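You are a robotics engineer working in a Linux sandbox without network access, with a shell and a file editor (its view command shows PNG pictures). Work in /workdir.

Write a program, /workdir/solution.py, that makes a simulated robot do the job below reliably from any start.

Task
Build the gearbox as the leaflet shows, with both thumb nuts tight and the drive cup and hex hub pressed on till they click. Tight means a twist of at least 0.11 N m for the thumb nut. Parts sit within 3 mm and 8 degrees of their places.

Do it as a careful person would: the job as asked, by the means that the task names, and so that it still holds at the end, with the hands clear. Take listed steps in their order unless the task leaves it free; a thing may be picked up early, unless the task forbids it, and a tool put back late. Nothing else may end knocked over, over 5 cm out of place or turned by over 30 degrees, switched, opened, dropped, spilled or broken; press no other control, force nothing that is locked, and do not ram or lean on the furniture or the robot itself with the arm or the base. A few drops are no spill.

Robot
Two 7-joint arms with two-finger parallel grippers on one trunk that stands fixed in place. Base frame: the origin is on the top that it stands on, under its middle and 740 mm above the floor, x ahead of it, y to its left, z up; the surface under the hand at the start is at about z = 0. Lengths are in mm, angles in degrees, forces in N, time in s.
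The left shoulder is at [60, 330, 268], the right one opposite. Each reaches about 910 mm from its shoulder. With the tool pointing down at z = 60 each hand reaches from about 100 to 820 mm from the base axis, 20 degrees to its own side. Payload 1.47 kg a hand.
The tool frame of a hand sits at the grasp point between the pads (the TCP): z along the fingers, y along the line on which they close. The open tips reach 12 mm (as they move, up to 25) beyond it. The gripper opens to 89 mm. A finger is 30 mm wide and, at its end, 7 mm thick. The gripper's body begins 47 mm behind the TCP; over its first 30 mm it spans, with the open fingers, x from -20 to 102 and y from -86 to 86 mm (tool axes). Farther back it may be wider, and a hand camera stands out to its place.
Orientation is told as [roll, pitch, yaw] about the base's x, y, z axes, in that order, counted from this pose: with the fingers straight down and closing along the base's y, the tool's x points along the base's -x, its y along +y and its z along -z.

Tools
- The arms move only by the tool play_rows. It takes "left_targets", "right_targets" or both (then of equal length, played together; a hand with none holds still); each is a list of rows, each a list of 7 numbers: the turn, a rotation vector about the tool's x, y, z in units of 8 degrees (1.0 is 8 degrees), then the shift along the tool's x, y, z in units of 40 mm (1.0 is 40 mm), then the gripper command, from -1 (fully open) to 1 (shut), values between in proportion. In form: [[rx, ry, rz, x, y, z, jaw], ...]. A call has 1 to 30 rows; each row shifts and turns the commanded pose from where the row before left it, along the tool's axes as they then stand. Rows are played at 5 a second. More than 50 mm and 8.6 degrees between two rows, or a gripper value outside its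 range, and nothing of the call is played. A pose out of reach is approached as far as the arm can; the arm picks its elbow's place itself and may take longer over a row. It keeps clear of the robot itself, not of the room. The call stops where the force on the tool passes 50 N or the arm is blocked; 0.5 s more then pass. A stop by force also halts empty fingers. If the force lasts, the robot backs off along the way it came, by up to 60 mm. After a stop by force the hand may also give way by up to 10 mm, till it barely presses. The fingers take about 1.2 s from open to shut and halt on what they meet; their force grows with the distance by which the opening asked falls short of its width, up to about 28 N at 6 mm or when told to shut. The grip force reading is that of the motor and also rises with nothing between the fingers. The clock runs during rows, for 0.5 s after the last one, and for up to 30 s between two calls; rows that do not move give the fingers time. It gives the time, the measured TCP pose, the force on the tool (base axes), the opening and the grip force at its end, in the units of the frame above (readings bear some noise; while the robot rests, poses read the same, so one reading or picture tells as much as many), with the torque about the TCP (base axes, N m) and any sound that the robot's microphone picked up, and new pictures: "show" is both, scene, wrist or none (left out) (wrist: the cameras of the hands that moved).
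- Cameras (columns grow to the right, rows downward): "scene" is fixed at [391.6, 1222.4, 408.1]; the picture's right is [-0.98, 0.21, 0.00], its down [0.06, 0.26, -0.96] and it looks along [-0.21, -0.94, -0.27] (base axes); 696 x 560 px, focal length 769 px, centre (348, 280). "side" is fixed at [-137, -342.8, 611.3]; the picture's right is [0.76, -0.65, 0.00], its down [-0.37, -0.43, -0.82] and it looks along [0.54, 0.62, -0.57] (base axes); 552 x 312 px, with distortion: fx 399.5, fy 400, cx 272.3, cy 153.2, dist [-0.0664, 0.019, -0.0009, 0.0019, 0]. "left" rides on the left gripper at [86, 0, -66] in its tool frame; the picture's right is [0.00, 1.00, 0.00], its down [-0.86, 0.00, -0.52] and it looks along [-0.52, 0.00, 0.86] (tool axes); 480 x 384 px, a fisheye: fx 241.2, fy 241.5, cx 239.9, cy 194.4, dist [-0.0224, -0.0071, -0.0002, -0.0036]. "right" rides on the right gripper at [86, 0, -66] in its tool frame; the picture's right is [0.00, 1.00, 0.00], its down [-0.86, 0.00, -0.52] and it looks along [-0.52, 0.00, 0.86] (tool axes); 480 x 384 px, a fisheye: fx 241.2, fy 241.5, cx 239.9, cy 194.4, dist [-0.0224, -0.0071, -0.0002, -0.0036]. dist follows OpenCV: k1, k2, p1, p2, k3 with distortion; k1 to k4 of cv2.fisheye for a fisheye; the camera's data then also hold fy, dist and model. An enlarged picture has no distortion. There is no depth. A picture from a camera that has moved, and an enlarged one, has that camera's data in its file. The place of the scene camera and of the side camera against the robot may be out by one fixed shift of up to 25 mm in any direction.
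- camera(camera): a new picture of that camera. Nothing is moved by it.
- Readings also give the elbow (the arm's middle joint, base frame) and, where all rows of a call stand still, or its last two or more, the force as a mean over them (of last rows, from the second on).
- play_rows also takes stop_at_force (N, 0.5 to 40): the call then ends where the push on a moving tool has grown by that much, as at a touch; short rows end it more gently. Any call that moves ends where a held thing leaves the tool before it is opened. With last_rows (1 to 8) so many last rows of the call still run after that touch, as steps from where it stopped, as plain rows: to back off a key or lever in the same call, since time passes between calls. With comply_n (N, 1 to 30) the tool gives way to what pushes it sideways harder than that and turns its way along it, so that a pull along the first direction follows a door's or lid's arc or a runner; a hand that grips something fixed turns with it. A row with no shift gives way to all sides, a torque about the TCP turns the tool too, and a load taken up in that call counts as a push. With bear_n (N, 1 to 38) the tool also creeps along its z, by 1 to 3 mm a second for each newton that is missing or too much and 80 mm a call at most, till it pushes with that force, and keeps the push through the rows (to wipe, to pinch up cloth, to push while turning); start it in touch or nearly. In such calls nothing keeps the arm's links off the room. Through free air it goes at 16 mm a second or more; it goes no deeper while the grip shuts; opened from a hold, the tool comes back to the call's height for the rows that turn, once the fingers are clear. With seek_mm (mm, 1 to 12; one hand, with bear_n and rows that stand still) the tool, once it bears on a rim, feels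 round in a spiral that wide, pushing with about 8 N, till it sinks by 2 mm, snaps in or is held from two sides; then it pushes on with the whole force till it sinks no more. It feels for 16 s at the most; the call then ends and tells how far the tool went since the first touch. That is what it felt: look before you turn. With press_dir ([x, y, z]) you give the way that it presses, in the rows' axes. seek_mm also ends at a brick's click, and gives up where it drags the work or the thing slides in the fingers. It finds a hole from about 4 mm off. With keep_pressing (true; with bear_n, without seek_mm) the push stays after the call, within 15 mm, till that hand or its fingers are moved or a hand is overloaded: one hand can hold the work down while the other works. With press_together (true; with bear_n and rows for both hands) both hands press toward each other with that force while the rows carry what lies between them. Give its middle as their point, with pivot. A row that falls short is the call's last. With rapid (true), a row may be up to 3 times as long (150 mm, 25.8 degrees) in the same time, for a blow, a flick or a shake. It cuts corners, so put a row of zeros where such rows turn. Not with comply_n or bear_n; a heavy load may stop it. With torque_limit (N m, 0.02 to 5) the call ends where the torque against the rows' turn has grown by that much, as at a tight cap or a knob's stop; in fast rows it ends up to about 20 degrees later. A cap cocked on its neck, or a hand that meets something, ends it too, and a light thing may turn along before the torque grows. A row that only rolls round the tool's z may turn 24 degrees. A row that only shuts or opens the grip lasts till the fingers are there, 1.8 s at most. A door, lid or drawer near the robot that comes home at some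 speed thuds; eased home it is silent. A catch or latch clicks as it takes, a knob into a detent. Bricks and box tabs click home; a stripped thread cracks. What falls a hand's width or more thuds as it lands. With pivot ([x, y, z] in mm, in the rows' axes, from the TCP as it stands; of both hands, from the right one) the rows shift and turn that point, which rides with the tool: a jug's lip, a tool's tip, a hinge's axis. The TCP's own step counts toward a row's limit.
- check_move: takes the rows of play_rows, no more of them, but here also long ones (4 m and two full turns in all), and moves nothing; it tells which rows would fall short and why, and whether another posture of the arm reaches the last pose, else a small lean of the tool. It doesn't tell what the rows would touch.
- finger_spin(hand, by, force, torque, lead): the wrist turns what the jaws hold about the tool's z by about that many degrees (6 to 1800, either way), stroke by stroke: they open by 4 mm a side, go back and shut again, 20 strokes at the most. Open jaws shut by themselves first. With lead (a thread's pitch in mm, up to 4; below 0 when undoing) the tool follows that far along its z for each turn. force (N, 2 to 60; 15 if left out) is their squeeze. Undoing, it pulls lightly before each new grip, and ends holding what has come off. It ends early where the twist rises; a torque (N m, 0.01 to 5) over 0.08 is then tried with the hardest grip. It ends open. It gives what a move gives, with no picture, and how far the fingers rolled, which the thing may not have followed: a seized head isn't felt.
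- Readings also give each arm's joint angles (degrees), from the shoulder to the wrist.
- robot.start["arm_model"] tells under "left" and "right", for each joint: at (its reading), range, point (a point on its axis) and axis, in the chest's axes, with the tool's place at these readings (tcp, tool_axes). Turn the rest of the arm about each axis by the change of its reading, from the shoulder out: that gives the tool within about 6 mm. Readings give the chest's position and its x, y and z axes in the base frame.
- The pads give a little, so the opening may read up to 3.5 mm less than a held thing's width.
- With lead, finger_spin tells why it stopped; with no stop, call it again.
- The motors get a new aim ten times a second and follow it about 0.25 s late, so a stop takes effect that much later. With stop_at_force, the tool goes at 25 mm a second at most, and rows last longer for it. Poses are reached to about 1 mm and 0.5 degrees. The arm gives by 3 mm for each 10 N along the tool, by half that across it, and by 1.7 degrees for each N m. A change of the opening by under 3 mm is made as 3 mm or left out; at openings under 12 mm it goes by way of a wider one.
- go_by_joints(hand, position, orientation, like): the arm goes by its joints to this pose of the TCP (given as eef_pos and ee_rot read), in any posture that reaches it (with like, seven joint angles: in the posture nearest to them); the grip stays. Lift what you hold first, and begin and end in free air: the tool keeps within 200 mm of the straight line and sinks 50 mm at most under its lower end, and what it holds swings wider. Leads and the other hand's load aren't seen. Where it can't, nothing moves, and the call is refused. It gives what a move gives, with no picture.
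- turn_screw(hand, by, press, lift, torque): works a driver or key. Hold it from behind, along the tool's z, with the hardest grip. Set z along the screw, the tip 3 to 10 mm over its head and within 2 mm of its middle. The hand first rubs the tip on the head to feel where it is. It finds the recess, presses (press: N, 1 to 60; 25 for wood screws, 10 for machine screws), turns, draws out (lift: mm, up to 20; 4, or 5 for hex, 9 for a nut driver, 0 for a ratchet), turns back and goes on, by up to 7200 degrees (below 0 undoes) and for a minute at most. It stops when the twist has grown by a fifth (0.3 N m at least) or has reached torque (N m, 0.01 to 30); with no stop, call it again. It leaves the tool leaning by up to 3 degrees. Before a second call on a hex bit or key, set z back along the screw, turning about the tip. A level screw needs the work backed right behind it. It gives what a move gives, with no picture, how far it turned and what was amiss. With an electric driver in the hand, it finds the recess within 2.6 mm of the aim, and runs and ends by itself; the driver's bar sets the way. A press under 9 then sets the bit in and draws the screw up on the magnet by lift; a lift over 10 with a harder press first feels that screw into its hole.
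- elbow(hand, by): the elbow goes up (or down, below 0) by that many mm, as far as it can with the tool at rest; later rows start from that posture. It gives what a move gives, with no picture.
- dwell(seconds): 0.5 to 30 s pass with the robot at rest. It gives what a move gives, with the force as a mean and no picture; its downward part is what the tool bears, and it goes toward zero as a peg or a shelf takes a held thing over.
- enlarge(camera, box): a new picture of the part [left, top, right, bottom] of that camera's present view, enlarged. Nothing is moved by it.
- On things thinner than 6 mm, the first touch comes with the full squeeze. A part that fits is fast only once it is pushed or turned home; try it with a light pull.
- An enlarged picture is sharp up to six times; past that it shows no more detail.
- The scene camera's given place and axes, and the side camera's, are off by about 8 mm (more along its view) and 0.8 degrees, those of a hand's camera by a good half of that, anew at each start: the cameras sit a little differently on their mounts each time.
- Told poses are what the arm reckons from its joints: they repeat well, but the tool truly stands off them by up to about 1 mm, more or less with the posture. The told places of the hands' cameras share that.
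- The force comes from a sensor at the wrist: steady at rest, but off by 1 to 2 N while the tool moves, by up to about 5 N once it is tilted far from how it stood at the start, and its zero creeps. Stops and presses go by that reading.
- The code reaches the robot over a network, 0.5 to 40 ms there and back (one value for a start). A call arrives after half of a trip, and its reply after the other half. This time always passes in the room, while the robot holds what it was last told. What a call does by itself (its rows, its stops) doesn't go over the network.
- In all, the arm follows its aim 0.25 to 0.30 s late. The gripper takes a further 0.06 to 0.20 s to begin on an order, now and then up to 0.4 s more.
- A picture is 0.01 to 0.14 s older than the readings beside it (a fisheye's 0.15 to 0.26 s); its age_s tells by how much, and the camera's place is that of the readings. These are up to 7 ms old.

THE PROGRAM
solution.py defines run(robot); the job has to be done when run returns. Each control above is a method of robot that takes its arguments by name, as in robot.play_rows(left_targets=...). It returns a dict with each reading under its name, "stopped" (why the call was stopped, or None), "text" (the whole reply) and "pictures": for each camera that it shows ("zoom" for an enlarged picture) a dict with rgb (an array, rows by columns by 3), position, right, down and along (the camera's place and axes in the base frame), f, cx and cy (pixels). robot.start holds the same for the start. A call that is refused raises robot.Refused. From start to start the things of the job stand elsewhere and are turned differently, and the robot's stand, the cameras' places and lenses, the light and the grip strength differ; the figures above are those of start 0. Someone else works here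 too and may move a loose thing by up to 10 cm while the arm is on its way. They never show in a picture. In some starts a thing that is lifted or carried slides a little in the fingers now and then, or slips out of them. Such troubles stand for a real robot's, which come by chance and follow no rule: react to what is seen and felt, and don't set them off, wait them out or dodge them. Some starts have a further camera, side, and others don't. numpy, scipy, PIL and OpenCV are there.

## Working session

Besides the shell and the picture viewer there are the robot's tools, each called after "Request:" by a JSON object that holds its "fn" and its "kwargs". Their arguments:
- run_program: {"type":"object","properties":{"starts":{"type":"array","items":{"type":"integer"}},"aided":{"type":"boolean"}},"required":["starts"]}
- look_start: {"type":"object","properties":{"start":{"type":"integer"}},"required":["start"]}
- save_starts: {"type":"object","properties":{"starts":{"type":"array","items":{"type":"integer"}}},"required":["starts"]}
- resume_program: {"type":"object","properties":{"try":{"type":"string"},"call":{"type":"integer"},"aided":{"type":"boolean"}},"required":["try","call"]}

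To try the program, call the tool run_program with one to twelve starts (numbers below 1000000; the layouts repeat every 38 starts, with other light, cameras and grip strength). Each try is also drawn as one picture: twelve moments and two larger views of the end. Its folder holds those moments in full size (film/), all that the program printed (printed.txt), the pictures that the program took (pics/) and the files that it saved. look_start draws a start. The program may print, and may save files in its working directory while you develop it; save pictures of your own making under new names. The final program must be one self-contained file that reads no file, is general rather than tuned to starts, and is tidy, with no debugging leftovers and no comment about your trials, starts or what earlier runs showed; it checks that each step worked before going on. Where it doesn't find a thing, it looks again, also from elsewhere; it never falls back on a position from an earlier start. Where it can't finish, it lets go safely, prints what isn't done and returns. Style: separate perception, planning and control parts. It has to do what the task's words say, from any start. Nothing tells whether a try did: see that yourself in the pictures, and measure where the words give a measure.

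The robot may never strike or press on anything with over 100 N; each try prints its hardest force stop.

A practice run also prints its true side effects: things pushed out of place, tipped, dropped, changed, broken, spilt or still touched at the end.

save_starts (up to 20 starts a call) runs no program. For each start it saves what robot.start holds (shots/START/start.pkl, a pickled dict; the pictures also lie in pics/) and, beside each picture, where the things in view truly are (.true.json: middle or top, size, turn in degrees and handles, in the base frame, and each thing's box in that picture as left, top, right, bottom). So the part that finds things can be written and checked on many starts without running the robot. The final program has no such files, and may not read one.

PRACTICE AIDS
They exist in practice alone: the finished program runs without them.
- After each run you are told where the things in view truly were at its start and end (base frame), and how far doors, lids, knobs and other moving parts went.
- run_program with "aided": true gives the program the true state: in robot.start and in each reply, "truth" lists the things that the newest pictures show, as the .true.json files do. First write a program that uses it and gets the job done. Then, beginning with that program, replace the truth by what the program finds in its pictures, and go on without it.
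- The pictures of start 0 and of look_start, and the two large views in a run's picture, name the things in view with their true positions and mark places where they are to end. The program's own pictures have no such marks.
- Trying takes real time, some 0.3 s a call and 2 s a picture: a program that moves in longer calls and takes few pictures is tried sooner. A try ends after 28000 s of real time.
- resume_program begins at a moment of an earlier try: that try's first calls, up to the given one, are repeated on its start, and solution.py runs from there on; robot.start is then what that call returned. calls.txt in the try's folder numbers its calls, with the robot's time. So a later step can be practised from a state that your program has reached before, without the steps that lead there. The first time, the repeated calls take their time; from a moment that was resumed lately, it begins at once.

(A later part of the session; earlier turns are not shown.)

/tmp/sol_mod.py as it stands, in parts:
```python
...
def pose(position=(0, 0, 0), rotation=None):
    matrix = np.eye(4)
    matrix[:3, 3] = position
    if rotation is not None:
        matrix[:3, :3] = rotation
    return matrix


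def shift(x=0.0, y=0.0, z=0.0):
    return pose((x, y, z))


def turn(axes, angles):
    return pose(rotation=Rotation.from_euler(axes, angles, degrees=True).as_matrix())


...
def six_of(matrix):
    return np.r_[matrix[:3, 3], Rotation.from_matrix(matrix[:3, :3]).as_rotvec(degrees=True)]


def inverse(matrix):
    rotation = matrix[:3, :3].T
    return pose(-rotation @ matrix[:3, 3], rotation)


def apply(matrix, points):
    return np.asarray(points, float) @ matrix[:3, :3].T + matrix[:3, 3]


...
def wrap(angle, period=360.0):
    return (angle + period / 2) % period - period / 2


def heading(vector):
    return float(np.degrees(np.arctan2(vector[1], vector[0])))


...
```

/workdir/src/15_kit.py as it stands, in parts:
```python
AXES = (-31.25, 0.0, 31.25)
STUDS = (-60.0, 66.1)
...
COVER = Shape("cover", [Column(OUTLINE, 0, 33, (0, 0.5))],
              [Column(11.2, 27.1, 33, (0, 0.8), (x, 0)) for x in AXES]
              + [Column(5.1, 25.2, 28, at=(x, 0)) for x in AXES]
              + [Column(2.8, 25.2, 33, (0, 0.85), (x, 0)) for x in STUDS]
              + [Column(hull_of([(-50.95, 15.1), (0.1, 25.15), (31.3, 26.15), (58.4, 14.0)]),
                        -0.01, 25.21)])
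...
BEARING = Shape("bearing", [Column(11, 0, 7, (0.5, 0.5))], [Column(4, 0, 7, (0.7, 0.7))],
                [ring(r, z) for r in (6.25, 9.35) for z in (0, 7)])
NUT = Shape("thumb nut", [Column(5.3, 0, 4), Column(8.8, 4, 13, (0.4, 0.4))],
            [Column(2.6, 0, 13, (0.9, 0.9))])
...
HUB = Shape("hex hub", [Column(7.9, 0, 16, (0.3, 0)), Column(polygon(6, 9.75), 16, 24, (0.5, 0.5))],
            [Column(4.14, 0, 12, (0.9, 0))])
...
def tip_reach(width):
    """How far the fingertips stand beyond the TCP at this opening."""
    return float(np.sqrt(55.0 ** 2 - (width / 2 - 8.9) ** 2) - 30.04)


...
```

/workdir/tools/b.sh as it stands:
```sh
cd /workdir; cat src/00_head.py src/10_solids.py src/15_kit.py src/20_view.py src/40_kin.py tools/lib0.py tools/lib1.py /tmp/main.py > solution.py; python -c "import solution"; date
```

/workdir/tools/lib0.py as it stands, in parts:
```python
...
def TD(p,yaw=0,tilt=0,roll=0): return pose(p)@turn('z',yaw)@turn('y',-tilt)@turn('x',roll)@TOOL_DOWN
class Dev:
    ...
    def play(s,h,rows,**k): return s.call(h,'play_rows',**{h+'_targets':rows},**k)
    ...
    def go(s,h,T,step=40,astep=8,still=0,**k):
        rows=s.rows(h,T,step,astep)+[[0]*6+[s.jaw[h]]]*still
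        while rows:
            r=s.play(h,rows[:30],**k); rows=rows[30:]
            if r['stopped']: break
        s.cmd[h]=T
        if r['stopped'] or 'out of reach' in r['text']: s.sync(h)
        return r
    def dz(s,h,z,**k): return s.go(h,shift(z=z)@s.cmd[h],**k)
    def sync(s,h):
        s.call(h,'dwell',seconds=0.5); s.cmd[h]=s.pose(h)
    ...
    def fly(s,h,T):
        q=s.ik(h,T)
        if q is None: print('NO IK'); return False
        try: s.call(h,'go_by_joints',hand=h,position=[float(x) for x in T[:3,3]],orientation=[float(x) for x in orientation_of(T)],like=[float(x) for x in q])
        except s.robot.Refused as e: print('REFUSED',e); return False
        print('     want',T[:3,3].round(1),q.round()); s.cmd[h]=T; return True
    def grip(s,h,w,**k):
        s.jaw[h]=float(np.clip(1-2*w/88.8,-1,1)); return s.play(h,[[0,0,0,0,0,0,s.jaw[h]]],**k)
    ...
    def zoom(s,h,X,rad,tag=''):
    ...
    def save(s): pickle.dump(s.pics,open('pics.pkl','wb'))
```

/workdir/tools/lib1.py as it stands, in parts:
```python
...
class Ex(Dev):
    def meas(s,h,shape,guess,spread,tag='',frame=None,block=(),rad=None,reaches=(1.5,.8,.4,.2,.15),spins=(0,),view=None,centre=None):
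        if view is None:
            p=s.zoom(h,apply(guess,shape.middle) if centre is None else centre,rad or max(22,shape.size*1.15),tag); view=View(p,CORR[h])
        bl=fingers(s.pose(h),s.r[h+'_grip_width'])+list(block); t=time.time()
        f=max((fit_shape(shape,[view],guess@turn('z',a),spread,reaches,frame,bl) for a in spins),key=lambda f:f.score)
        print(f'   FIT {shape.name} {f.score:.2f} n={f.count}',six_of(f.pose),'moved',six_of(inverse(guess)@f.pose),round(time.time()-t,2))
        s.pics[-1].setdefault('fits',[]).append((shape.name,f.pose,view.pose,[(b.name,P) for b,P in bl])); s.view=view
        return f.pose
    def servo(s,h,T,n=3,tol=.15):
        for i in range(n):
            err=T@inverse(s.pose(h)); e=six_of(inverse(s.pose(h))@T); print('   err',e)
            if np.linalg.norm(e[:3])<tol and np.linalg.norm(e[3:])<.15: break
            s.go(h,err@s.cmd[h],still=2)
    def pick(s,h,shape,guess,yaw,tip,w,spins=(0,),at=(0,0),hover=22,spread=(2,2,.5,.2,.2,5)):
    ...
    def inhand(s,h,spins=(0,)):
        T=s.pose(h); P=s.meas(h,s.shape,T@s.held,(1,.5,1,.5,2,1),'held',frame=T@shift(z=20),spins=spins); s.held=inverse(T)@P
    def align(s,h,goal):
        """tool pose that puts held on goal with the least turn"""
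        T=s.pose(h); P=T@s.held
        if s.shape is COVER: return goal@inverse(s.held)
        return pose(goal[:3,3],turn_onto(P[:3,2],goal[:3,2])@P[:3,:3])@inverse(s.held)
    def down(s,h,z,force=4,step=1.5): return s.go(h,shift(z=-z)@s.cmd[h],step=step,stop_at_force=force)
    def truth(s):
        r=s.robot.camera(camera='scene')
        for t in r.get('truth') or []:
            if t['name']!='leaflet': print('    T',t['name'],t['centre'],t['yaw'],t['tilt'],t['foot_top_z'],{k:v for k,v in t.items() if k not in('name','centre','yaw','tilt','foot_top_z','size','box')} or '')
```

```bash
cd /workdir
cat > /tmp/main.py <<'EOF'
def run(robot):
    import sys; sys.stdout=open('log.txt','w',buffering=1)
    d=Ex(robot); h='right'
    try: job(d,h)
    finally: d.save()
def corner(P,yaw,tilt,w):
    T=TD([0,0,0],yaw,tilt); T[:3,3]=np.array(P)-T[:3,:3]@[12*np.sign(tilt),0,tip_reach(w)-4]; return T
def job(d,h):
    Cv=pose([228.1,-89.7,10.1])@turn('z',-170.7); z=47.6; l='left'
    d.grip(l,20); H=corner(apply(Cv,[STUDS[1],0,39]),100,-50,5)
    d.fly(l,shift(0,60,60)@H); d.go(l,shift(0,0,25)@H); d.go(l,H,step=5,stop_at_force=4); d.grip(l,0); d.zoom(l,apply(Cv,[STUDS[1],0,39]),40,'hold')
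    Cv=d.meas(h,COVER,Cv,(1,1,.5,.2,.2,1),'cover',rad=55,centre=apply(Cv,[-40,0,33]))
    c=apply(Cv,[STUDS[0],0,0]); y0=330; N=11; A=23
    T=TD([*c[:2],z+8+24.9],y0)
    d.play(h,[[0,0,-141/6/8,0,0,0,d.jaw[h]]]*6); d.cmd[h]=d.cmd[h]@turn('z',-141)
    d.go(h,T,step=8,still=1); op=1-2*25/88.8
    for k in range(12):
        print('STROKE',k)
        r=d.play(h,[[0]*6+[1]]+[[0,0,A/8,0,0,A*.8/360/40,1]]*N,torque_limit=.06); d.jaw[h]=1
        if r['stopped']: break
        z-=N*A*.8/360
        r=d.play(h,[[0]*6+[op]]+[[0,0,-A/8,0,0,dz/40,op] for dz in [-4,-4]+[0]*(N-4)+[4,4]])
    print('SEATED z',z); d.sync(h)
    for lim in (.03,.03,.03,.04,.05,.06,.06,.06):
        r=d.play(h,[[0,0,3/8,0,0,0,1]]*12,torque_limit=lim); d.sync(h)
        if 'crack' in r['text']: break
    d.grip(h,25); d.sync(h); d.dz(h,25); d.grip(l,20); d.dz(l,40); d.fly(l,TD([400,270,300],180))
    back=wrap(d.r[h+'_ee_rot'][2]-189); n=int(abs(back)/22)+1; d.play(h,[[0,0,back/n/8,0,0,0,d.jaw[h]]]*n+[[0]*6+[d.jaw[h]]]*2); d.cmd[h]=d.cmd[h]@turn('z',back)
    Cv=d.meas(h,COVER,Cv,(1,1,.5,.2,.2,1),'cover',rad=55,centre=apply(Cv,[-40,0,33]))
    d.meas(h,NUT,Cv@shift(STUDS[0],0,33),(.3,.3,1,.3,.3,.1),'nut',view=d.view); d.dz(h,30)
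    print('BEARINGS'); yaw=189
    for x,xy,top in zip(AXES,((301,124),(341,136),(353,95)),(50.5,37.5,50.5)):
        d.pick(h,BEARING,pose([*xy,13]),yaw-8,3,22); goal=shift(x,0,27)
        d.go(h,shift(z=55)@d.align(h,Cv@goal),step=40)
        if d.r[h+'_grip_width']<10: continue
        d.go(h,shift(z=36)@d.align(h,Cv@goal),step=25,still=2); d.inhand(h)
        Cv=d.meas(h,COVER,Cv,(1,1,.5,.2,.2,1),'cover',rad=55,centre=apply(Cv,[x*.5-20,0,33]),block=[(d.shape,d.pose(h)@d.held)])
        T=d.align(h,Cv@goal); d.go(h,shift(z=top-27+3)@T,step=10,still=1); d.down(h,top-27+4,5,2.5)
        print('   AT',six_of(inverse(Cv@goal)@d.pose(h)@d.held))
        d.grip(h,28); d.dz(h,60,step=20,still=1); d.zoom(h,(Cv@goal)[:3,3],50,'after')
    print('HUB')
    P=np.array([[0.49,0.84,0.23,364.34],[0.1,0.22,-0.97,-80.95],[-0.87,0.5,0.03,8.0],[0,0,0,1]]); P[:3,:3]=Rotation.from_matrix(P[:3,:3]).as_matrix()
    ay=heading(P[:3,2]); d.grip(h,34); G=corner([*apply(P,[0,0,19])[:2],5.5],ay,-45,18)
    d.fly(h,shift(z=100)@G); d.go(h,shift(z=30)@G,still=2); P=d.meas(h,HUB,P,(1,1,.5,2,2,3),'hub')
    G=corner([*apply(P,[0,0,19])[:2],5.5],heading(P[:3,2]),-45,18); d.go(h,G,step=5,stop_at_force=4); d.grip(h,0); d.held=inverse(d.pose(h))@P; d.shape=HUB; d.w=18
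    d.dz(h,100,still=2); d.inhand(h,spins=(0,15,30,45))
    goal=Cv@shift(AXES[2],0,50.5); T=goal@inverse(d.held); T=pose(goal[:3,3])@turn('z',80-heading(-T[:3,2]))@pose(-goal[:3,3])@T
    d.fly(h,shift(z=70)@T); d.go(h,shift(z=10)@T,still=2); d.inhand(h)
    Cv=d.meas(h,COVER,Cv,(1,1,.5,.2,.2,1),'cover',rad=60,centre=apply(Cv,[25,0,33]))
    goal=Cv@shift(AXES[2],0,50.5); T=d.align(h,goal); d.go(h,shift(z=3)@T,still=2); d.servo(h,shift(z=3)@T,1,.6); d.zoom(h,goal[:3,3],25,'over')
    for f in (3,6):
        d.down(h,18,f,1); print('   AT',six_of(inverse(goal)@d.pose(h)@d.held)); d.zoom(h,goal[:3,3],25,'on')
    d.grip(h,30); d.dz(h,35,still=1); d.zoom(h,goal[:3,3],35,'left'); d.truth()
    d.dz(h,50); d.grip(h,0); d.fly(h,TD([*goal[:2,3],150],yaw)); d.go(h,TD([*goal[:2,3],60.5+24+24],yaw)); d.down(h,20,3,1.5)
    for f in (6,10,15,20,25,30,35):
        r=d.down(h,12,f,.6)
    d.dz(h,40,still=2); d.zoom(h,goal[:3,3],35,'pressed'); d.truth()
EOF
sh tools/b.sh
```

```text
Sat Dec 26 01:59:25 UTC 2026
```

Request:
{"fn": "resume_program", "kwargs": {"try": "012_start9", "call": 196, "aided": true}}

```text
start 9: the program crashed; ended at 227 s after 11 calls; force stops 0; side effects: gearbox base is still touched; gearbox nut is still touched; picture: runs/014_start9/film.png
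truly, at the start (base frame, mm): gearbox base middle [222.0, -91.0, 27.0], turned -171.0 degrees; skate bearing middle [301.0, 124.0, 17.0], turned -73.0 degrees; skate bearing middle [313.0, 84.0, 17.0], turned -73.0 degrees; skate bearing middle [325.0, 44.0, 17.0], turned -73.0 degrees; skate bearing middle [341.0, 136.0, 17.0], turned -73.0 degrees; skate bearing middle [353.0, 96.0, 17.0], turned -73.0 degrees; skate bearing middle [365.0, 56.0, 17.0], turned -73.0 degrees; input gear middle [325.0, -223.0, 28.0], turned -73.0 degrees; cluster gear middle [478.0, -115.0, 21.0], turned -44.0 degrees; output gear middle [389.0, -299.0, 28.0], turned 9.0 degrees; gearbox cover middle [176.0, 76.0, 16.0], turned 126.0 degrees; thumb nut middle [328.0, -327.0, 7.0], turned 175.0 degrees; thumb nut middle [174.0, -298.0, 7.0], turned 23.0 degrees; drive cup middle [380.0, -44.0, 8.0], turned -11.0 degrees; hex hub middle [367.0, -92.0, 8.0], turned 14.0 degrees; leaflet middle [630.0, -69.0, 133.0], turned -90.0 degrees
truly, at the end (base frame, mm): gearbox base middle [226.0, -90.0, 27.0], turned -171.0 degrees; skate bearing middle [301.0, 124.0, 17.0], turned -74.0 degrees; skate bearing middle [341.0, 136.0, 17.0], turned -74.0 degrees; skate bearing middle [353.0, 95.0, 17.0], turned -74.0 degrees; input gear middle [260.0, -85.0, 33.0], turned -73.0 degrees; cluster gear middle [229.0, -89.0, 26.0], turned -44.0 degrees; output gear middle [198.0, -95.0, 33.0], turned 9.0 degrees; gearbox cover middle [226.0, -90.0, 26.0], turned -171.0 degrees; thumb nut middle [288.0, -80.0, 54.0], turned -80.0 degrees; thumb nut middle [174.0, -298.0, 7.0], turned 23.0 degrees; drive cup middle [380.0, -44.0, 8.0], turned -11.0 degrees; hex hub middle [367.0, -92.0, 8.0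], turned 14.0 degrees; bearing rack middle [333.0, 89.0, 9.0], turned -74.0 degrees; gear rack middle [245.0, -255.0, 6.0], turned -90.0 degrees; leaflet middle [630.0, -69.0, 133.0], turned -90.0 degrees
Traceback (most recent call last):
  File "solution.py", line 632, in run
    try: job(d,h)
         ~~~^^^^^
  File "solution.py", line 650, in job
    r=d.play(h,[[0]*6+[op]]+[[0,0,-A/8,0,0,dz/40,op] for dz in [-4,-4]+[0]*(N-4)+[4,4]])
  File "solution.py", line 541, in play
    def play(s,h,rows,**k): return s.call(h,'play_rows',**{h+'_targets':rows},**k)
                                   ~~~~~~^^^^^^^^^^^^^^^^^^^^^^^^^^^^^^^^^^^^^^^^^
  File "solution.py", line 540, in call
    t=time.time(); s.r=getattr(s.robot,name)(**k); s.show(h,name,time.time()-t); return s.r
                       ~~~~~~~~~~~~~~~~~~~~~^^^^^
Refused: row 2 steps farther than a row can; nothing moved
```

```bash
cd /workdir && sed -n '1,/BEARINGS/p' runs/014_start9/log.txt | sed 's/; the commanded pose.*//; s/STOP:stopped in //; s/(right hand)//' | cut -c1-200; grep -n heard runs/014_start9/log.txt | sed 's/\(t=[0-9.]*\).*heard/\1 heard/'
```

```text
 play_r t=210.7 (1.7) l [463.0, 4.8, 345.4] [0.0, -0.1, 0.0] F [0.05, -0.08, -0.06] T [0.01, 0.01, 0.0] w 20.0 0.0 q   
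 go_by_ t=215.6 (5.7) l [161.6, -31.9, 131.4] [-0.2, 49.9, 99.9] F [-0.1, 3.8, -2.7] T [-0.69, -0.06, -0.08] w 20.0 0.0 q [49, -22, 33, 162, 148, 16, -141]  
     want [161.5 -32.4 131.5] [  51.  -22.   30.  161.  149.   15. -143.]
 play_r t=216.6 (1.0) l [161.4, -92.6, 96.7] [-0.1, 49.9, 100.0] F [0.0, 4.1, -2.8] T [-0.72, -0.06, -0.1] w 20.0 0.1 q   
 play_r t=218.1 (1.6) l [162.1, -92.5, 71.5] [0.0, 49.9, 100.0] F [-0.3, 4.2, -2.8] T [-0.72, -0.09, -0.07] w 20.0 0.0 q   
 play_r t=219.5 (3.4) l [162.0, -92.6, 71.5] [0.0, 50.0, 100.0] F [-0.34, 3.9, -2.59] T [-0.72, -0.07, -0.09] w 4.8 25.9 q   
  pic 0 hold 645.8
  pic 1 cover 651.1
   FIT cover 0.51 n=1047 [ 228.64  -89.55    9.86   -0.05    0.01 -170.76] moved [-0.56 -0.06 -0.24 -0.01 -0.04 -0.06] 0.13
 play_r t=221.4 (7.0) r [287.9, -79.5, 108.7] [-0.2, 0.3, -29.5] F [0.2, 0.4, 0.5] T [-0.06, 0.02, 0.0] w 23.6 0.0 q   
 play_r t=223.0 (5.7) r [287.9, -80.1, 81.2] [-0.1, -0.1, -29.8] F [-0.1, 0.8, 0.8] T [-0.12, -0.03, 0.01] w 23.6 0.1 q   
STROKE 0
 play_r t=226.8 (20.0) r [288.5, -79.9, 80.7] [0.1, 0.1, 76.8] F [-0.8, -0.2, 3.4] T [-0.04, 0.07, 0.01] w 18.0 27.9 q   
```

```bash
cd /workdir && ls && wc -l src/*.py tools/*.py && cat tools/b.sh
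```

```text
pics
runs
shots
solution.py
src
start0
tools
v
  103 src/00_head.py
  160 src/10_solids.py
   45 src/15_kit.py
  141 src/20_view.py
   71 src/40_kin.py
   51 tools/dimfit.py
    8 tools/lay.py
   68 tools/lib0.py
   40 tools/lib1.py
   16 tools/mont.py
   19 tools/pm.py
   23 tools/vis.py
  745 total
cd /workdir; cat src/00_head.py src/10_solids.py src/15_kit.py src/20_view.py src/40_kin.py tools/lib0.py tools/lib1.py /tmp/main.py > solution.py; python -c "import solution"; date
```

```bash
cd /workdir && cat src/00_head.py src/10_solids.py src/15_kit.py
```

```text
"""Assembles the gearbox of the leaflet with a two-armed robot.

The file has five parts: geometry, the kit's shapes, perception, planning and control, and
ends with the job itself. Lengths are in mm, angles in degrees, forces in N.
"""
import itertools
import re
from dataclasses import dataclass, field, replace
from functools import cached_property

import cv2
import numpy as np
from scipy import ndimage
from scipy.optimize import least_squares
from scipy.spatial.transform import Rotation

HANDS = ("left", "right")
UP = np.array([0.0, 0.0, 1.0])


class Failed(Exception):
    """A step did not work; the message tells what was seen or felt."""


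# ======================================================================================
# Geometry: poses are 4 x 4 matrices
# ======================================================================================

def pose(position=(0, 0, 0), rotation=None):
    matrix = np.eye(4)
    matrix[:3, 3] = position
    if rotation is not None:
        matrix[:3, :3] = rotation
    return matrix


def shift(x=0.0, y=0.0, z=0.0):
    return pose((x, y, z))


def turn(axes, angles):
    return pose(rotation=Rotation.from_euler(axes, angles, degrees=True).as_matrix())


def nudge(six):
    """The pose given by a shift and a rotation vector."""
    return pose(six[:3], Rotation.from_rotvec(six[3:], degrees=True).as_matrix())


def six_of(matrix):
    return np.r_[matrix[:3, 3], Rotation.from_matrix(matrix[:3, :3]).as_rotvec(degrees=True)]


def inverse(matrix):
    rotation = matrix[:3, :3].T
    return pose(-rotation @ matrix[:3, 3], rotation)


def apply(matrix, points):
    return np.asarray(points, float) @ matrix[:3, :3].T + matrix[:3, 3]


def unit(vectors):
    vectors = np.asarray(vectors, float)
    return vectors / np.maximum(np.linalg.norm(vectors, axis=-1, keepdims=True), 1e-12)


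def distance(a, b):
    return float(np.linalg.norm(np.subtract(a, b)))


def wrap(angle, period=360.0):
    return (angle + period / 2) % period - period / 2


def heading(vector):
    return float(np.degrees(np.arctan2(vector[1], vector[0])))


def angle_between(a, b):
    return float(np.degrees(np.arccos(np.clip(unit(a) @ unit(b), -1, 1))))


def turn_onto(a, b):
    """The smallest rotation matrix that takes direction a to direction b."""
    axis = np.cross(a, b)
    if np.linalg.norm(axis) < 1e-9:
        axis = np.cross(a, (0.6, 0.8, 0.0))
    return Rotation.from_rotvec(unit(axis) * angle_between(a, b), degrees=True).as_matrix()


TOOL_DOWN = pose(rotation=np.diag([-1.0, 1.0, -1.0]))


def tool_pose(position, orientation):
    """The tool's pose from a position and the roll, pitch and yaw that the robot tells."""
    return pose(position) @ turn("xyz", orientation) @ TOOL_DOWN


def orientation_of(tool):
    return Rotation.from_matrix((tool @ TOOL_DOWN)[:3, :3]).as_euler("xyz", degrees=True)


# ======================================================================================
# The kit's shapes
# ======================================================================================

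class Column:
    """An upright solid, round or with any outline, with bevels at its foot and its top.

    As a hole, its bevels flare outward.
    """

    def __init__(self, section, foot, top, bevels=(0.0, 0.0), at=(0.0, 0.0), drawn=True):
        self.foot, self.top, self.bevels, self.drawn = foot, top, bevels, drawn
        self.at = np.array(at, float)
        self.radius = float(section) if np.isscalar(section) else None
        if self.radius is None:
            self.corners = np.array(section, float)
            self.reach = np.abs(self.corners).max(axis=0) + 2

    @cached_property
    def table(self, cell=0.125):
        grid = np.zeros((2 * self.reach[::-1] / cell).astype(int) + 1, np.uint8)
        corners = np.round((self.corners + self.reach) / cell * 16).astype(np.int32)
        cv2.fillPoly(grid, [corners], 1, shift=4)
        inside = cv2.distanceTransform(grid, cv2.DIST_L2, 5)
        outside = cv2.distanceTransform(1 - grid, cv2.DIST_L2, 5)
        return (inside - outside - grid) * cell, cell

    def inset(self, xy):
        """How far these points lie inside the section."""
        xy = xy - self.at
        if self.radius is not None:
            return self.radius - np.hypot(xy[..., 0], xy[..., 1])
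        table, cell = self.table
        index = np.round((np.clip(xy, -self.reach, self.reach - cell) + self.reach) / cell)
        return table[index[..., 1].astype(int), index[..., 0].astype(int)]

    def depth(self, points, hole=False):
        """How far these points lie inside the column."""
        inset = self.inset(points[..., :2])
        above, below = points[..., 2] - self.foot, self.top - points[..., 2]
        ends = []
        for bevel, within in zip(self.bevels, (above, below)):
            if hole and bevel:
                inset = np.maximum(inset, (inset + bevel - within) * 0.7)
                within = within + 1.0
            elif bevel:
                within = np.minimum(within, (inset + within - bevel) * 0.7)
            ends.append(within)
        return np.minimum(inset, np.minimum(*ends))

    def rim(self, height, inward=0.0, spacing=0.8):
        """Points round the section at this height, with their tangents."""
        if self.radius is not None:
            count = max(24, int(2 * np.pi * self.radius / spacing))
            angles = np.arange(count) * 2 * np.pi / count
            outward = np.c_[np.cos(angles), np.sin(angles)]
            xy = outward * self.radius
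        else:
            sides = np.roll(self.corners, -1, axis=0) - self.corners
            counts = np.maximum(1, np.linalg.norm(sides, axis=1) / (1.5 * spacing)).astype(int)
            side = np.repeat(np.arange(len(sides)), counts)
            share = np.concatenate([(np.arange(n) + 0.5) / n for n in counts])
            xy = self.corners[side] + sides[side] * share[:, None]
            outward = unit(sides[side, ::-1] * (1, -1))
        xy = xy + self.at - inward * outward
        return np.c_[xy, np.full(len(xy), height), -outward[:, 1], outward[:, 0], 0 * xy[:, 0]]

    def edges(self, hole=False):
        rims = []
        for end, bevel, way in zip((self.foot, self.top), self.bevels, (1, -1)):
            rims.append(self.rim(end, -bevel if hole else bevel))
            if bevel >= 0.7:
                rims.append(self.rim(end + way * bevel))
        return np.vstack(rims)

    def contours(self, eye):
        """Points on the two lines along which a round wall turns away from the eye."""
        toward = eye[:2] - self.at
        if self.radius is None or np.hypot(*toward) < 1.05 * self.radius:
            return np.empty((0, 6))
        spread = np.arccos(self.radius / np.hypot(*toward))
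        steep = np.hypot(*toward) / distance(eye, np.r_[self.at, self.top])
        heights = np.arange(self.foot + self.bevels[0] + 0.4, self.top - self.bevels[1],
                            0.7 / max(steep, 0.3))
        angles = np.arctan2(toward[1], toward[0]) + np.array([-spread, spread])
        return np.array([[*(self.at + self.radius * np.array([np.cos(a), np.sin(a)])), z, 0, 0, 1]
                         for a in angles for z in heights]).reshape(-1, 6)


class Shape:
    """A part as columns less holes, in its own frame, with z up as it is built in."""

    def __init__(self, name, solids, holes=(), marks=()):
        self.name, self.solids, self.holes = name, solids, holes
        self.edges = np.vstack([solid.edges() for solid in solids if solid.drawn]
                               + [hole.edges(hole=True) for hole in holes if hole.drawn]
                               + list(marks))
        self.hull = np.vstack([solid.rim(z, spacing=3.0)[:, :3] for solid in solids
                               for z in (solid.foot, solid.top)])
        low, high = self.hull.min(axis=0), self.hull.max(axis=0)
        self.middle, self.height = (low + high) / 2, high[2]
        self.size = float(np.linalg.norm(self.hull - self.middle, axis=1).max())

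    def depth(self, points):
        """How far these points lie inside the part; negative outside."""
        depth = np.max([solid.depth(points) for solid in self.solids], axis=0)
        for hole in self.holes:
            depth = np.minimum(depth, -hole.depth(points, hole=True))
        return depth

    def hides(self, points, eye, margin=-0.08):
        """Which of these points the part hides from the eye."""
        way = unit(eye - points)
        closest = np.sum((self.middle - points) * way, axis=1)
        passes = np.linalg.norm(points + way * np.maximum(closest, 0)[:, None] - self.middle,
                                axis=1) < self.size + 1
        hidden = np.zeros(len(points), bool)
        steps = np.r_[0.35, 0.7, 1.2, 2, 3, np.arange(4.5, min(2 * self.size, 75), 2.0)]
        first = np.maximum(closest[passes] - self.size, 0)
        samples = points[passes, None] + way[passes, None] * (first[:, None] + steps)[..., None]
        hidden[passes] = (self.depth(samples) > -margin).any(axis=1)
        return hidden

    def seen_edges(self, eye):
        """The edge points, with tangents, that show from the eye."""
        edges = np.vstack([self.edges]
                          + [solid.contours(eye) for solid in self.solids if solid.drawn])
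        return edges[~self.hides(edges[:, :3], eye)]


def ring(radius, height):
    return Column(radius, height, height).rim(height)


def hull_of(circles):
    """The outline drawn tight round circles (x, radius) on the x axis."""
    angles = np.radians(np.arange(0, 360, 7.5))
    points = np.vstack([np.c_[x + r * np.cos(angles), r * np.sin(angles)] for x, r in circles])
    return cv2.convexHull(points.astype(np.float32))[:, 0]


def polygon(sides, radius):
    angles = np.arange(sides) * 2 * np.pi / sides
    return radius * np.c_[np.cos(angles), np.sin(angles)]


def box(x, y):
    return np.array([(-x, -y), (x, -y), (x, y), (-x, y)], float)


def toothed(teeth, module=1.25):
    """A gear's outline, with one tooth on the x axis."""
    pitch = teeth * module / 2
    flank = [(pitch - 1.25 * module, 0.9), (pitch, 0.72), (pitch + 0.95 * module, 0.3)]
    tooth = [(r, -w) for r, w in flank] + [(r, w) for r, w in flank[::-1]]
    polar = np.array([(r, 2 * np.pi * k / teeth + w * module / r)
                      for k in range(teeth) for r, w in tooth])
    return polar[:, :1] * np.c_[np.cos(polar[:, 1]), np.sin(polar[:, 1])]


AXES = (-31.25, 0.0, 31.25)
STUDS = (-60.0, 66.1)
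OUTLINE = hull_of([(-50.95, 18.1), (0.1, 28.15), (31.3, 29.15), (58.4, 17.0)])


def gear(name, length, *wheels):
    return Shape(name, [Column(4, 0, length, (1, 1)), Column(6, 6.5, 27.1)]
                 + [Column(toothed(teeth), foot, top) for teeth, foot, top in wheels])


BASE = Shape("base", [Column(OUTLINE, 0, 10, (0, 0.5))]
             + [Column(2.45, 10, 53.9, (0, 0.95), (x, 0)) for x in STUDS],
             [Column(11.16, 5, 10, (0, 0.8), (x, 0)) for x in AXES])
COVER = Shape("cover", [Column(OUTLINE, 0, 33, (0, 0.5))],
              [Column(11.2, 27.1, 33, (0, 0.8), (x, 0)) for x in AXES]
              + [Column(5.1, 25.2, 28, at=(x, 0)) for x in AXES]
              + [Column(2.8, 25.2, 33, (0, 0.85), (x, 0)) for x in STUDS]
              + [Column(hull_of([(-50.95, 15.1), (0.1, 25.15), (31.3, 26.15), (58.4, 14.0)]),
                        -0.01, 25.21)])
INPUT = gear("input gear", 55, (16, 8.4, 16.4))
CLUSTER = gear("cluster gear", 42, (34, 8.4, 16.4), (14, 16.4, 25.4))
OUTPUT = gear("output gear", 55, (36, 17.4, 25.4))
BEARING = Shape("bearing", [Column(11, 0, 7, (0.5, 0.5))], [Column(4, 0, 7, (0.7, 0.7))],
                [ring(r, z) for r in (6.25, 9.35) for z in (0, 7)])
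NUT = Shape("thumb nut", [Column(5.3, 0, 4), Column(8.8, 4, 13, (0.4, 0.4))],
            [Column(2.6, 0, 13, (0.9, 0.9))])
CUP = Shape("drive cup", [Column(7.9, 0, 26, (0.3, 0.3))], [Column(4.14, 0, 12, (0.9, 0))],
            [ring(7.9, z) for z in (16.4, 19.7)])
HUB = Shape("hex hub", [Column(7.9, 0, 16, (0.3, 0)), Column(polygon(6, 9.75), 16, 24, (0.5, 0.5))],
            [Column(4.14, 0, 12, (0.9, 0))])
FINGER = Shape("finger", [Column(box(16, 3.5), 0, 42, at=(0, 3.5)),
                          Column(box(8, 3.5), 8.5, 50, at=(0, 10))])


def tip_reach(width):
    """How far the fingertips stand beyond the TCP at this opening."""
    return float(np.sqrt(55.0 ** 2 - (width / 2 - 8.9) ** 2) - 30.04)


def fingers(tool, width):
    """Both fingers, each as a shape with its pose."""
    return [(FINGER, tool @ turn("z", side) @ shift(0, -width / 2, tip_reach(width)) @ turn("x", 180))
            for side in (0, 180)]
```

```bash
cd /workdir && cat src/20_view.py src/40_kin.py
```

```text
# ======================================================================================
# Perception: pictures, and fitting a shape to their edges
# ======================================================================================

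class View:
    """A picture together with its camera."""

    def __init__(self, picture, correction=np.eye(4)):
        axes = np.column_stack([picture[key] for key in ("right", "down", "along")])
        self.told = pose(picture["position"], Rotation.from_matrix(axes).as_matrix())
        self.pose = self.told @ correction
        self.rgb = np.asarray(picture["rgb"], np.float32)
        self.smooth = cv2.GaussianBlur(self.rgb, (0, 0), 0.8)
        self.height, self.width = self.rgb.shape[:2]
        self.focal = np.array([picture["f"], picture.get("fy", picture["f"])], float)
        self.centre = np.array([picture["cx"], picture["cy"]], float) - 0.5
        self.model, self.dist = picture.get("model"), picture.get("dist")
        grain = np.linalg.norm(self.smooth[::4, 2::4] - self.smooth[::4, :-2:4], axis=2)
        self.grain = max(0.4, float(np.median(grain)) / 2)

    @property
    def eye(self):
        return self.pose[:3, 3]

    def pixels(self, local):
        """Where points given in the camera's frame show."""
        if self.model == "fisheye":
            off = np.maximum(np.hypot(local[..., 0], local[..., 1]), 1e-9)
            angle = np.minimum(np.arctan2(off, local[..., 2]), 1.45)
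            bent = angle * (1 + sum(k * angle ** (2 * i + 2) for i, k in enumerate(self.dist)))
            flat = local[..., :2] * (bent / off)[..., None]
        else:
            flat = local[..., :2] / np.maximum(local[..., 2:], 1e-3)
        return flat * self.focal + self.centre

    def project(self, points):
        return self.pixels(apply(inverse(self.pose), points))

    def inside(self, pixels, border=2):
        return np.all((pixels >= border)
                      & (pixels < np.array([self.width, self.height]) - 1 - border), axis=-1)

    def scale_at(self, point):
        """Pixels for each mm at this point."""
        return self.focal[0] / distance(point, self.eye)

    def sample(self, pixels):
        pixels = np.asarray(pixels, np.float32)
        return cv2.remap(self.smooth, pixels[..., 0], pixels[..., 1], cv2.INTER_LINEAR,
                         borderMode=cv2.BORDER_REPLICATE)


def drawn_edges(view, shape, local, blockers=()):
    """The edge points of a shape at this pose in the camera's frame that show in the view.

    Gives the points, their pixels and the edges' normals in the picture.
    """
    edges = shape.seen_edges(inverse(local)[:3, 3])
    points = apply(local, edges[:, :3])
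    pixels = view.pixels(points)
    along = view.pixels(points + 0.1 * edges[:, 3:] @ local[:3, :3].T) - pixels
    keep = view.inside(pixels, 4)
    for other, where in blockers:
        to_other = inverse(where) @ view.pose
        keep[keep] = ~other.hides(apply(to_other, points[keep]), to_other[:3, 3], margin=0.4)
    return edges[keep, :3], pixels[keep], unit(along[keep, ::-1] * (1, -1))


def nearest_edges(view, pixels, normals, reach):
    """For each pixel, the offset along its normal to a picture edge, and that edge's worth."""
    steps = np.arange(-np.ceil(2 * reach) - 2, np.ceil(2 * reach) + 2.5, 1.0)
    line = pixels[:, None] + normals[:, None] * steps[:, None]
    side = 1.5 * normals[:, None, ::-1] * (1, -1)
    before, after = view.sample(line - side), view.sample(line + side)
    colours = (before + view.sample(line) + after) / 3
    slope = np.linalg.norm(colours[:, 2:] - colours[:, :-2], axis=2) / 2
    askew = np.linalg.norm(after - before, axis=2)[:, 2:-2] / 3
    left, middle, right = slope[:, :-2], slope[:, 1:-1], slope[:, 2:]
    peak = (middle >= left) & (middle > right) & (askew < 0.7 * middle)
    worth = peak * middle ** 2 / (middle ** 2 + (2.5 * view.grain) ** 2)
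    rank = worth * middle ** 0.35 * np.exp(-0.5 * (steps[2:-2] / reach) ** 2)
    best = np.arange(len(pixels)), rank.argmax(axis=1)
    bend = np.minimum(left[best] - 2 * middle[best] + right[best], -1e-6)
    offset = steps[2:-2][best[1]] + np.clip(0.5 * (left[best] - right[best]) / bend, -0.5, 0.5)
    return offset, worth[best]


@dataclass
class Fit:
    """A fitted pose, the share of its edges that the pictures bear out, and their number."""
    pose: np.ndarray
    score: float
    count: int


def fit_shape(shape, views, guess, spread, reaches=(1.0, 0.5, 0.25, 0.15), frame=None,
              blockers=()):
    """Moves a guessed pose till the shape's edges lie on those of the pictures.

    spread tells how far the guess may be off, in three shifts and three turns of frame
    (if left out: the base frame's axes, at the shape's middle).
    """
    frame = pose(apply(guess, shape.middle)) if frame is None else frame
    rest, spread = inverse(frame) @ guess, np.asarray(spread, float)
    cameras = [inverse(view.pose) @ frame for view in views]
    change, score, count = np.zeros(6), 0.0, 0
    for reach in reaches:
        matches = []
        for view, camera in zip(views, cameras):
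            points, pixels, normals = drawn_edges(view, shape, camera @ nudge(change) @ rest,
                                                  blockers)
            if len(points) >= 12:
                width = max(1.2, reach * view.scale_at(frame[:3, 3]))
                offset, worth = nearest_edges(view, pixels, normals, width)
                aims = np.sum(pixels * normals, axis=1) + offset
                matches.append((view, camera, apply(rest, points), normals, aims, worth, width))
        if not matches:
            return Fit(guess, 0.0, 0)

        def misses(six):
            moved = nudge(six)
            return np.concatenate([
                np.sum(view.pixels(apply(camera @ moved, points)) * normals, axis=1) - aims
                for view, camera, points, normals, aims, _, _ in matches])

        worth = np.concatenate([match[5] for match in matches])
        width = np.concatenate([np.full(len(match[5]), match[6]) for match in matches])
        miss = misses(change)
        slopes = np.column_stack([(misses(change + 0.01 * e) - miss) / 0.01 for e in np.eye(6)])
        start = change
        for _ in range(5):
            now = miss + slopes @ (change - start)
            weight = worth / (1 + (now / (0.6 * width)) ** 2) ** 2 / (2.5 * width) ** 2
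            normal = slopes.T @ (slopes * weight[:, None]) + np.diag(spread ** -2)
            change = change - np.linalg.solve(
                normal, slopes.T @ (weight * now) + change / spread ** 2)
        score = float(np.mean(worth * np.exp(-0.5 * (misses(change) / (0.8 * width)) ** 2)))
        count = len(worth)
    return Fit(frame @ nudge(change) @ rest, score, count)


class Kinematics:
    """Forward and inverse kinematics of one arm, for many postures at once."""

    def __init__(self, model, chest):
        self.zero = np.array(model["at"], float)
        self.low, self.high = np.array(model["range"], float).T
        self.points = np.array(model["point"], float) + chest
        self.axes = unit(model["axis"])
        tool_axes = Rotation.from_matrix(np.array(model["tool_axes"]).T).as_matrix()
        self.tool = pose(np.array(model["tcp"]) + chest, tool_axes)
        self.shoulder = self.points[0]
        self.sense = np.sign(self.axes[0, 2])
        self.skew = np.array([np.cross(np.eye(3), axis) for axis in self.axes])

    def forward(self, joints):
        """Gives the tool's poses, and each joint's point and axis."""
        change = np.radians(np.atleast_2d(joints) - self.zero)
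        count = len(change)
        rotation, offset = np.tile(np.eye(3), (count, 1, 1)), np.zeros((count, 3))
        points, axes = np.empty((count, 7, 3)), np.empty((count, 7, 3))
        for i, skew in enumerate(self.skew):
            points[:, i] = rotation @ self.points[i] + offset
            axes[:, i] = rotation @ self.axes[i]
            angle = change[:, i, None, None]
            rotation = rotation @ (np.eye(3) + np.sin(angle) * skew
                                   + (1 - np.cos(angle)) * (skew @ skew))
            offset = points[:, i] - rotation @ self.points[i]
        motion = np.tile(np.eye(4), (count, 1, 1))
        motion[:, :3, :3], motion[:, :3, 3] = rotation, offset
        return motion @ self.tool, points, axes

    def solve(self, tools, seeds, rounds=25):
        """Joint angles near the seeds for these tool poses; the third joint stays as seeded."""
        joints = np.array(seeds, float)
        free = [0, 1, 3, 4, 5, 6]
        lever = 200.0
        miss = np.full(len(joints), np.inf)
        busy = np.arange(len(joints))
        for _ in range(rounds):
            now, points, axes = self.forward(joints[busy])
            twist = Rotation.from_matrix(
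                tools[busy, :3, :3] @ now[:, :3, :3].transpose(0, 2, 1)).as_rotvec()
            error = np.c_[tools[busy, :3, 3] - now[:, :3, 3], lever * twist]
            miss[busy] = np.linalg.norm(error, axis=1)
            jacobian = np.concatenate(
                [np.cross(axes, now[:, None, :3, 3] - points), lever * axes], axis=2)[:, free]
            normal = jacobian @ jacobian.transpose(0, 2, 1) + 25.0 * np.eye(6)
            step = np.degrees(np.linalg.solve(normal, jacobian @ error[..., None])[..., 0])
            step /= np.maximum(1, np.abs(step).max(axis=1, keepdims=True) / 35)
            joints[busy[:, None], free] += step
            busy = busy[miss[busy] > 0.2]
            if not len(busy):
                break
        joints[:, [0, 4, 6]] = wrap(joints[:, [0, 4, 6]])
        return joints, miss < 1.0

    def seeds(self, tools, swivel=0.0):
        """Elbow-up postures from which to solve for these tool poses."""
        wrist = tools[:, :3, 3] - 247 * tools[:, :3, 2] - self.shoulder
        bearing = np.degrees(np.arctan2(wrist[:, 1], wrist[:, 0]))
        yaw = np.degrees(np.arctan2(-tools[:, 0, 1], tools[:, 1, 1]))
        joints = np.tile([0.0, 10.0, swivel, 115.0, 0.0, 55.0, 0.0], (len(tools), 1))
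        joints[:, 0] = self.sense * bearing - swivel
        joints[:, 6] = wrap(self.sense * (bearing - yaw) - 180)
        return joints

    def slack(self, joints):
        """How far the joint that is nearest to its end stands from it."""
        return np.minimum(joints - self.low, self.high - joints).min(axis=-1)
```

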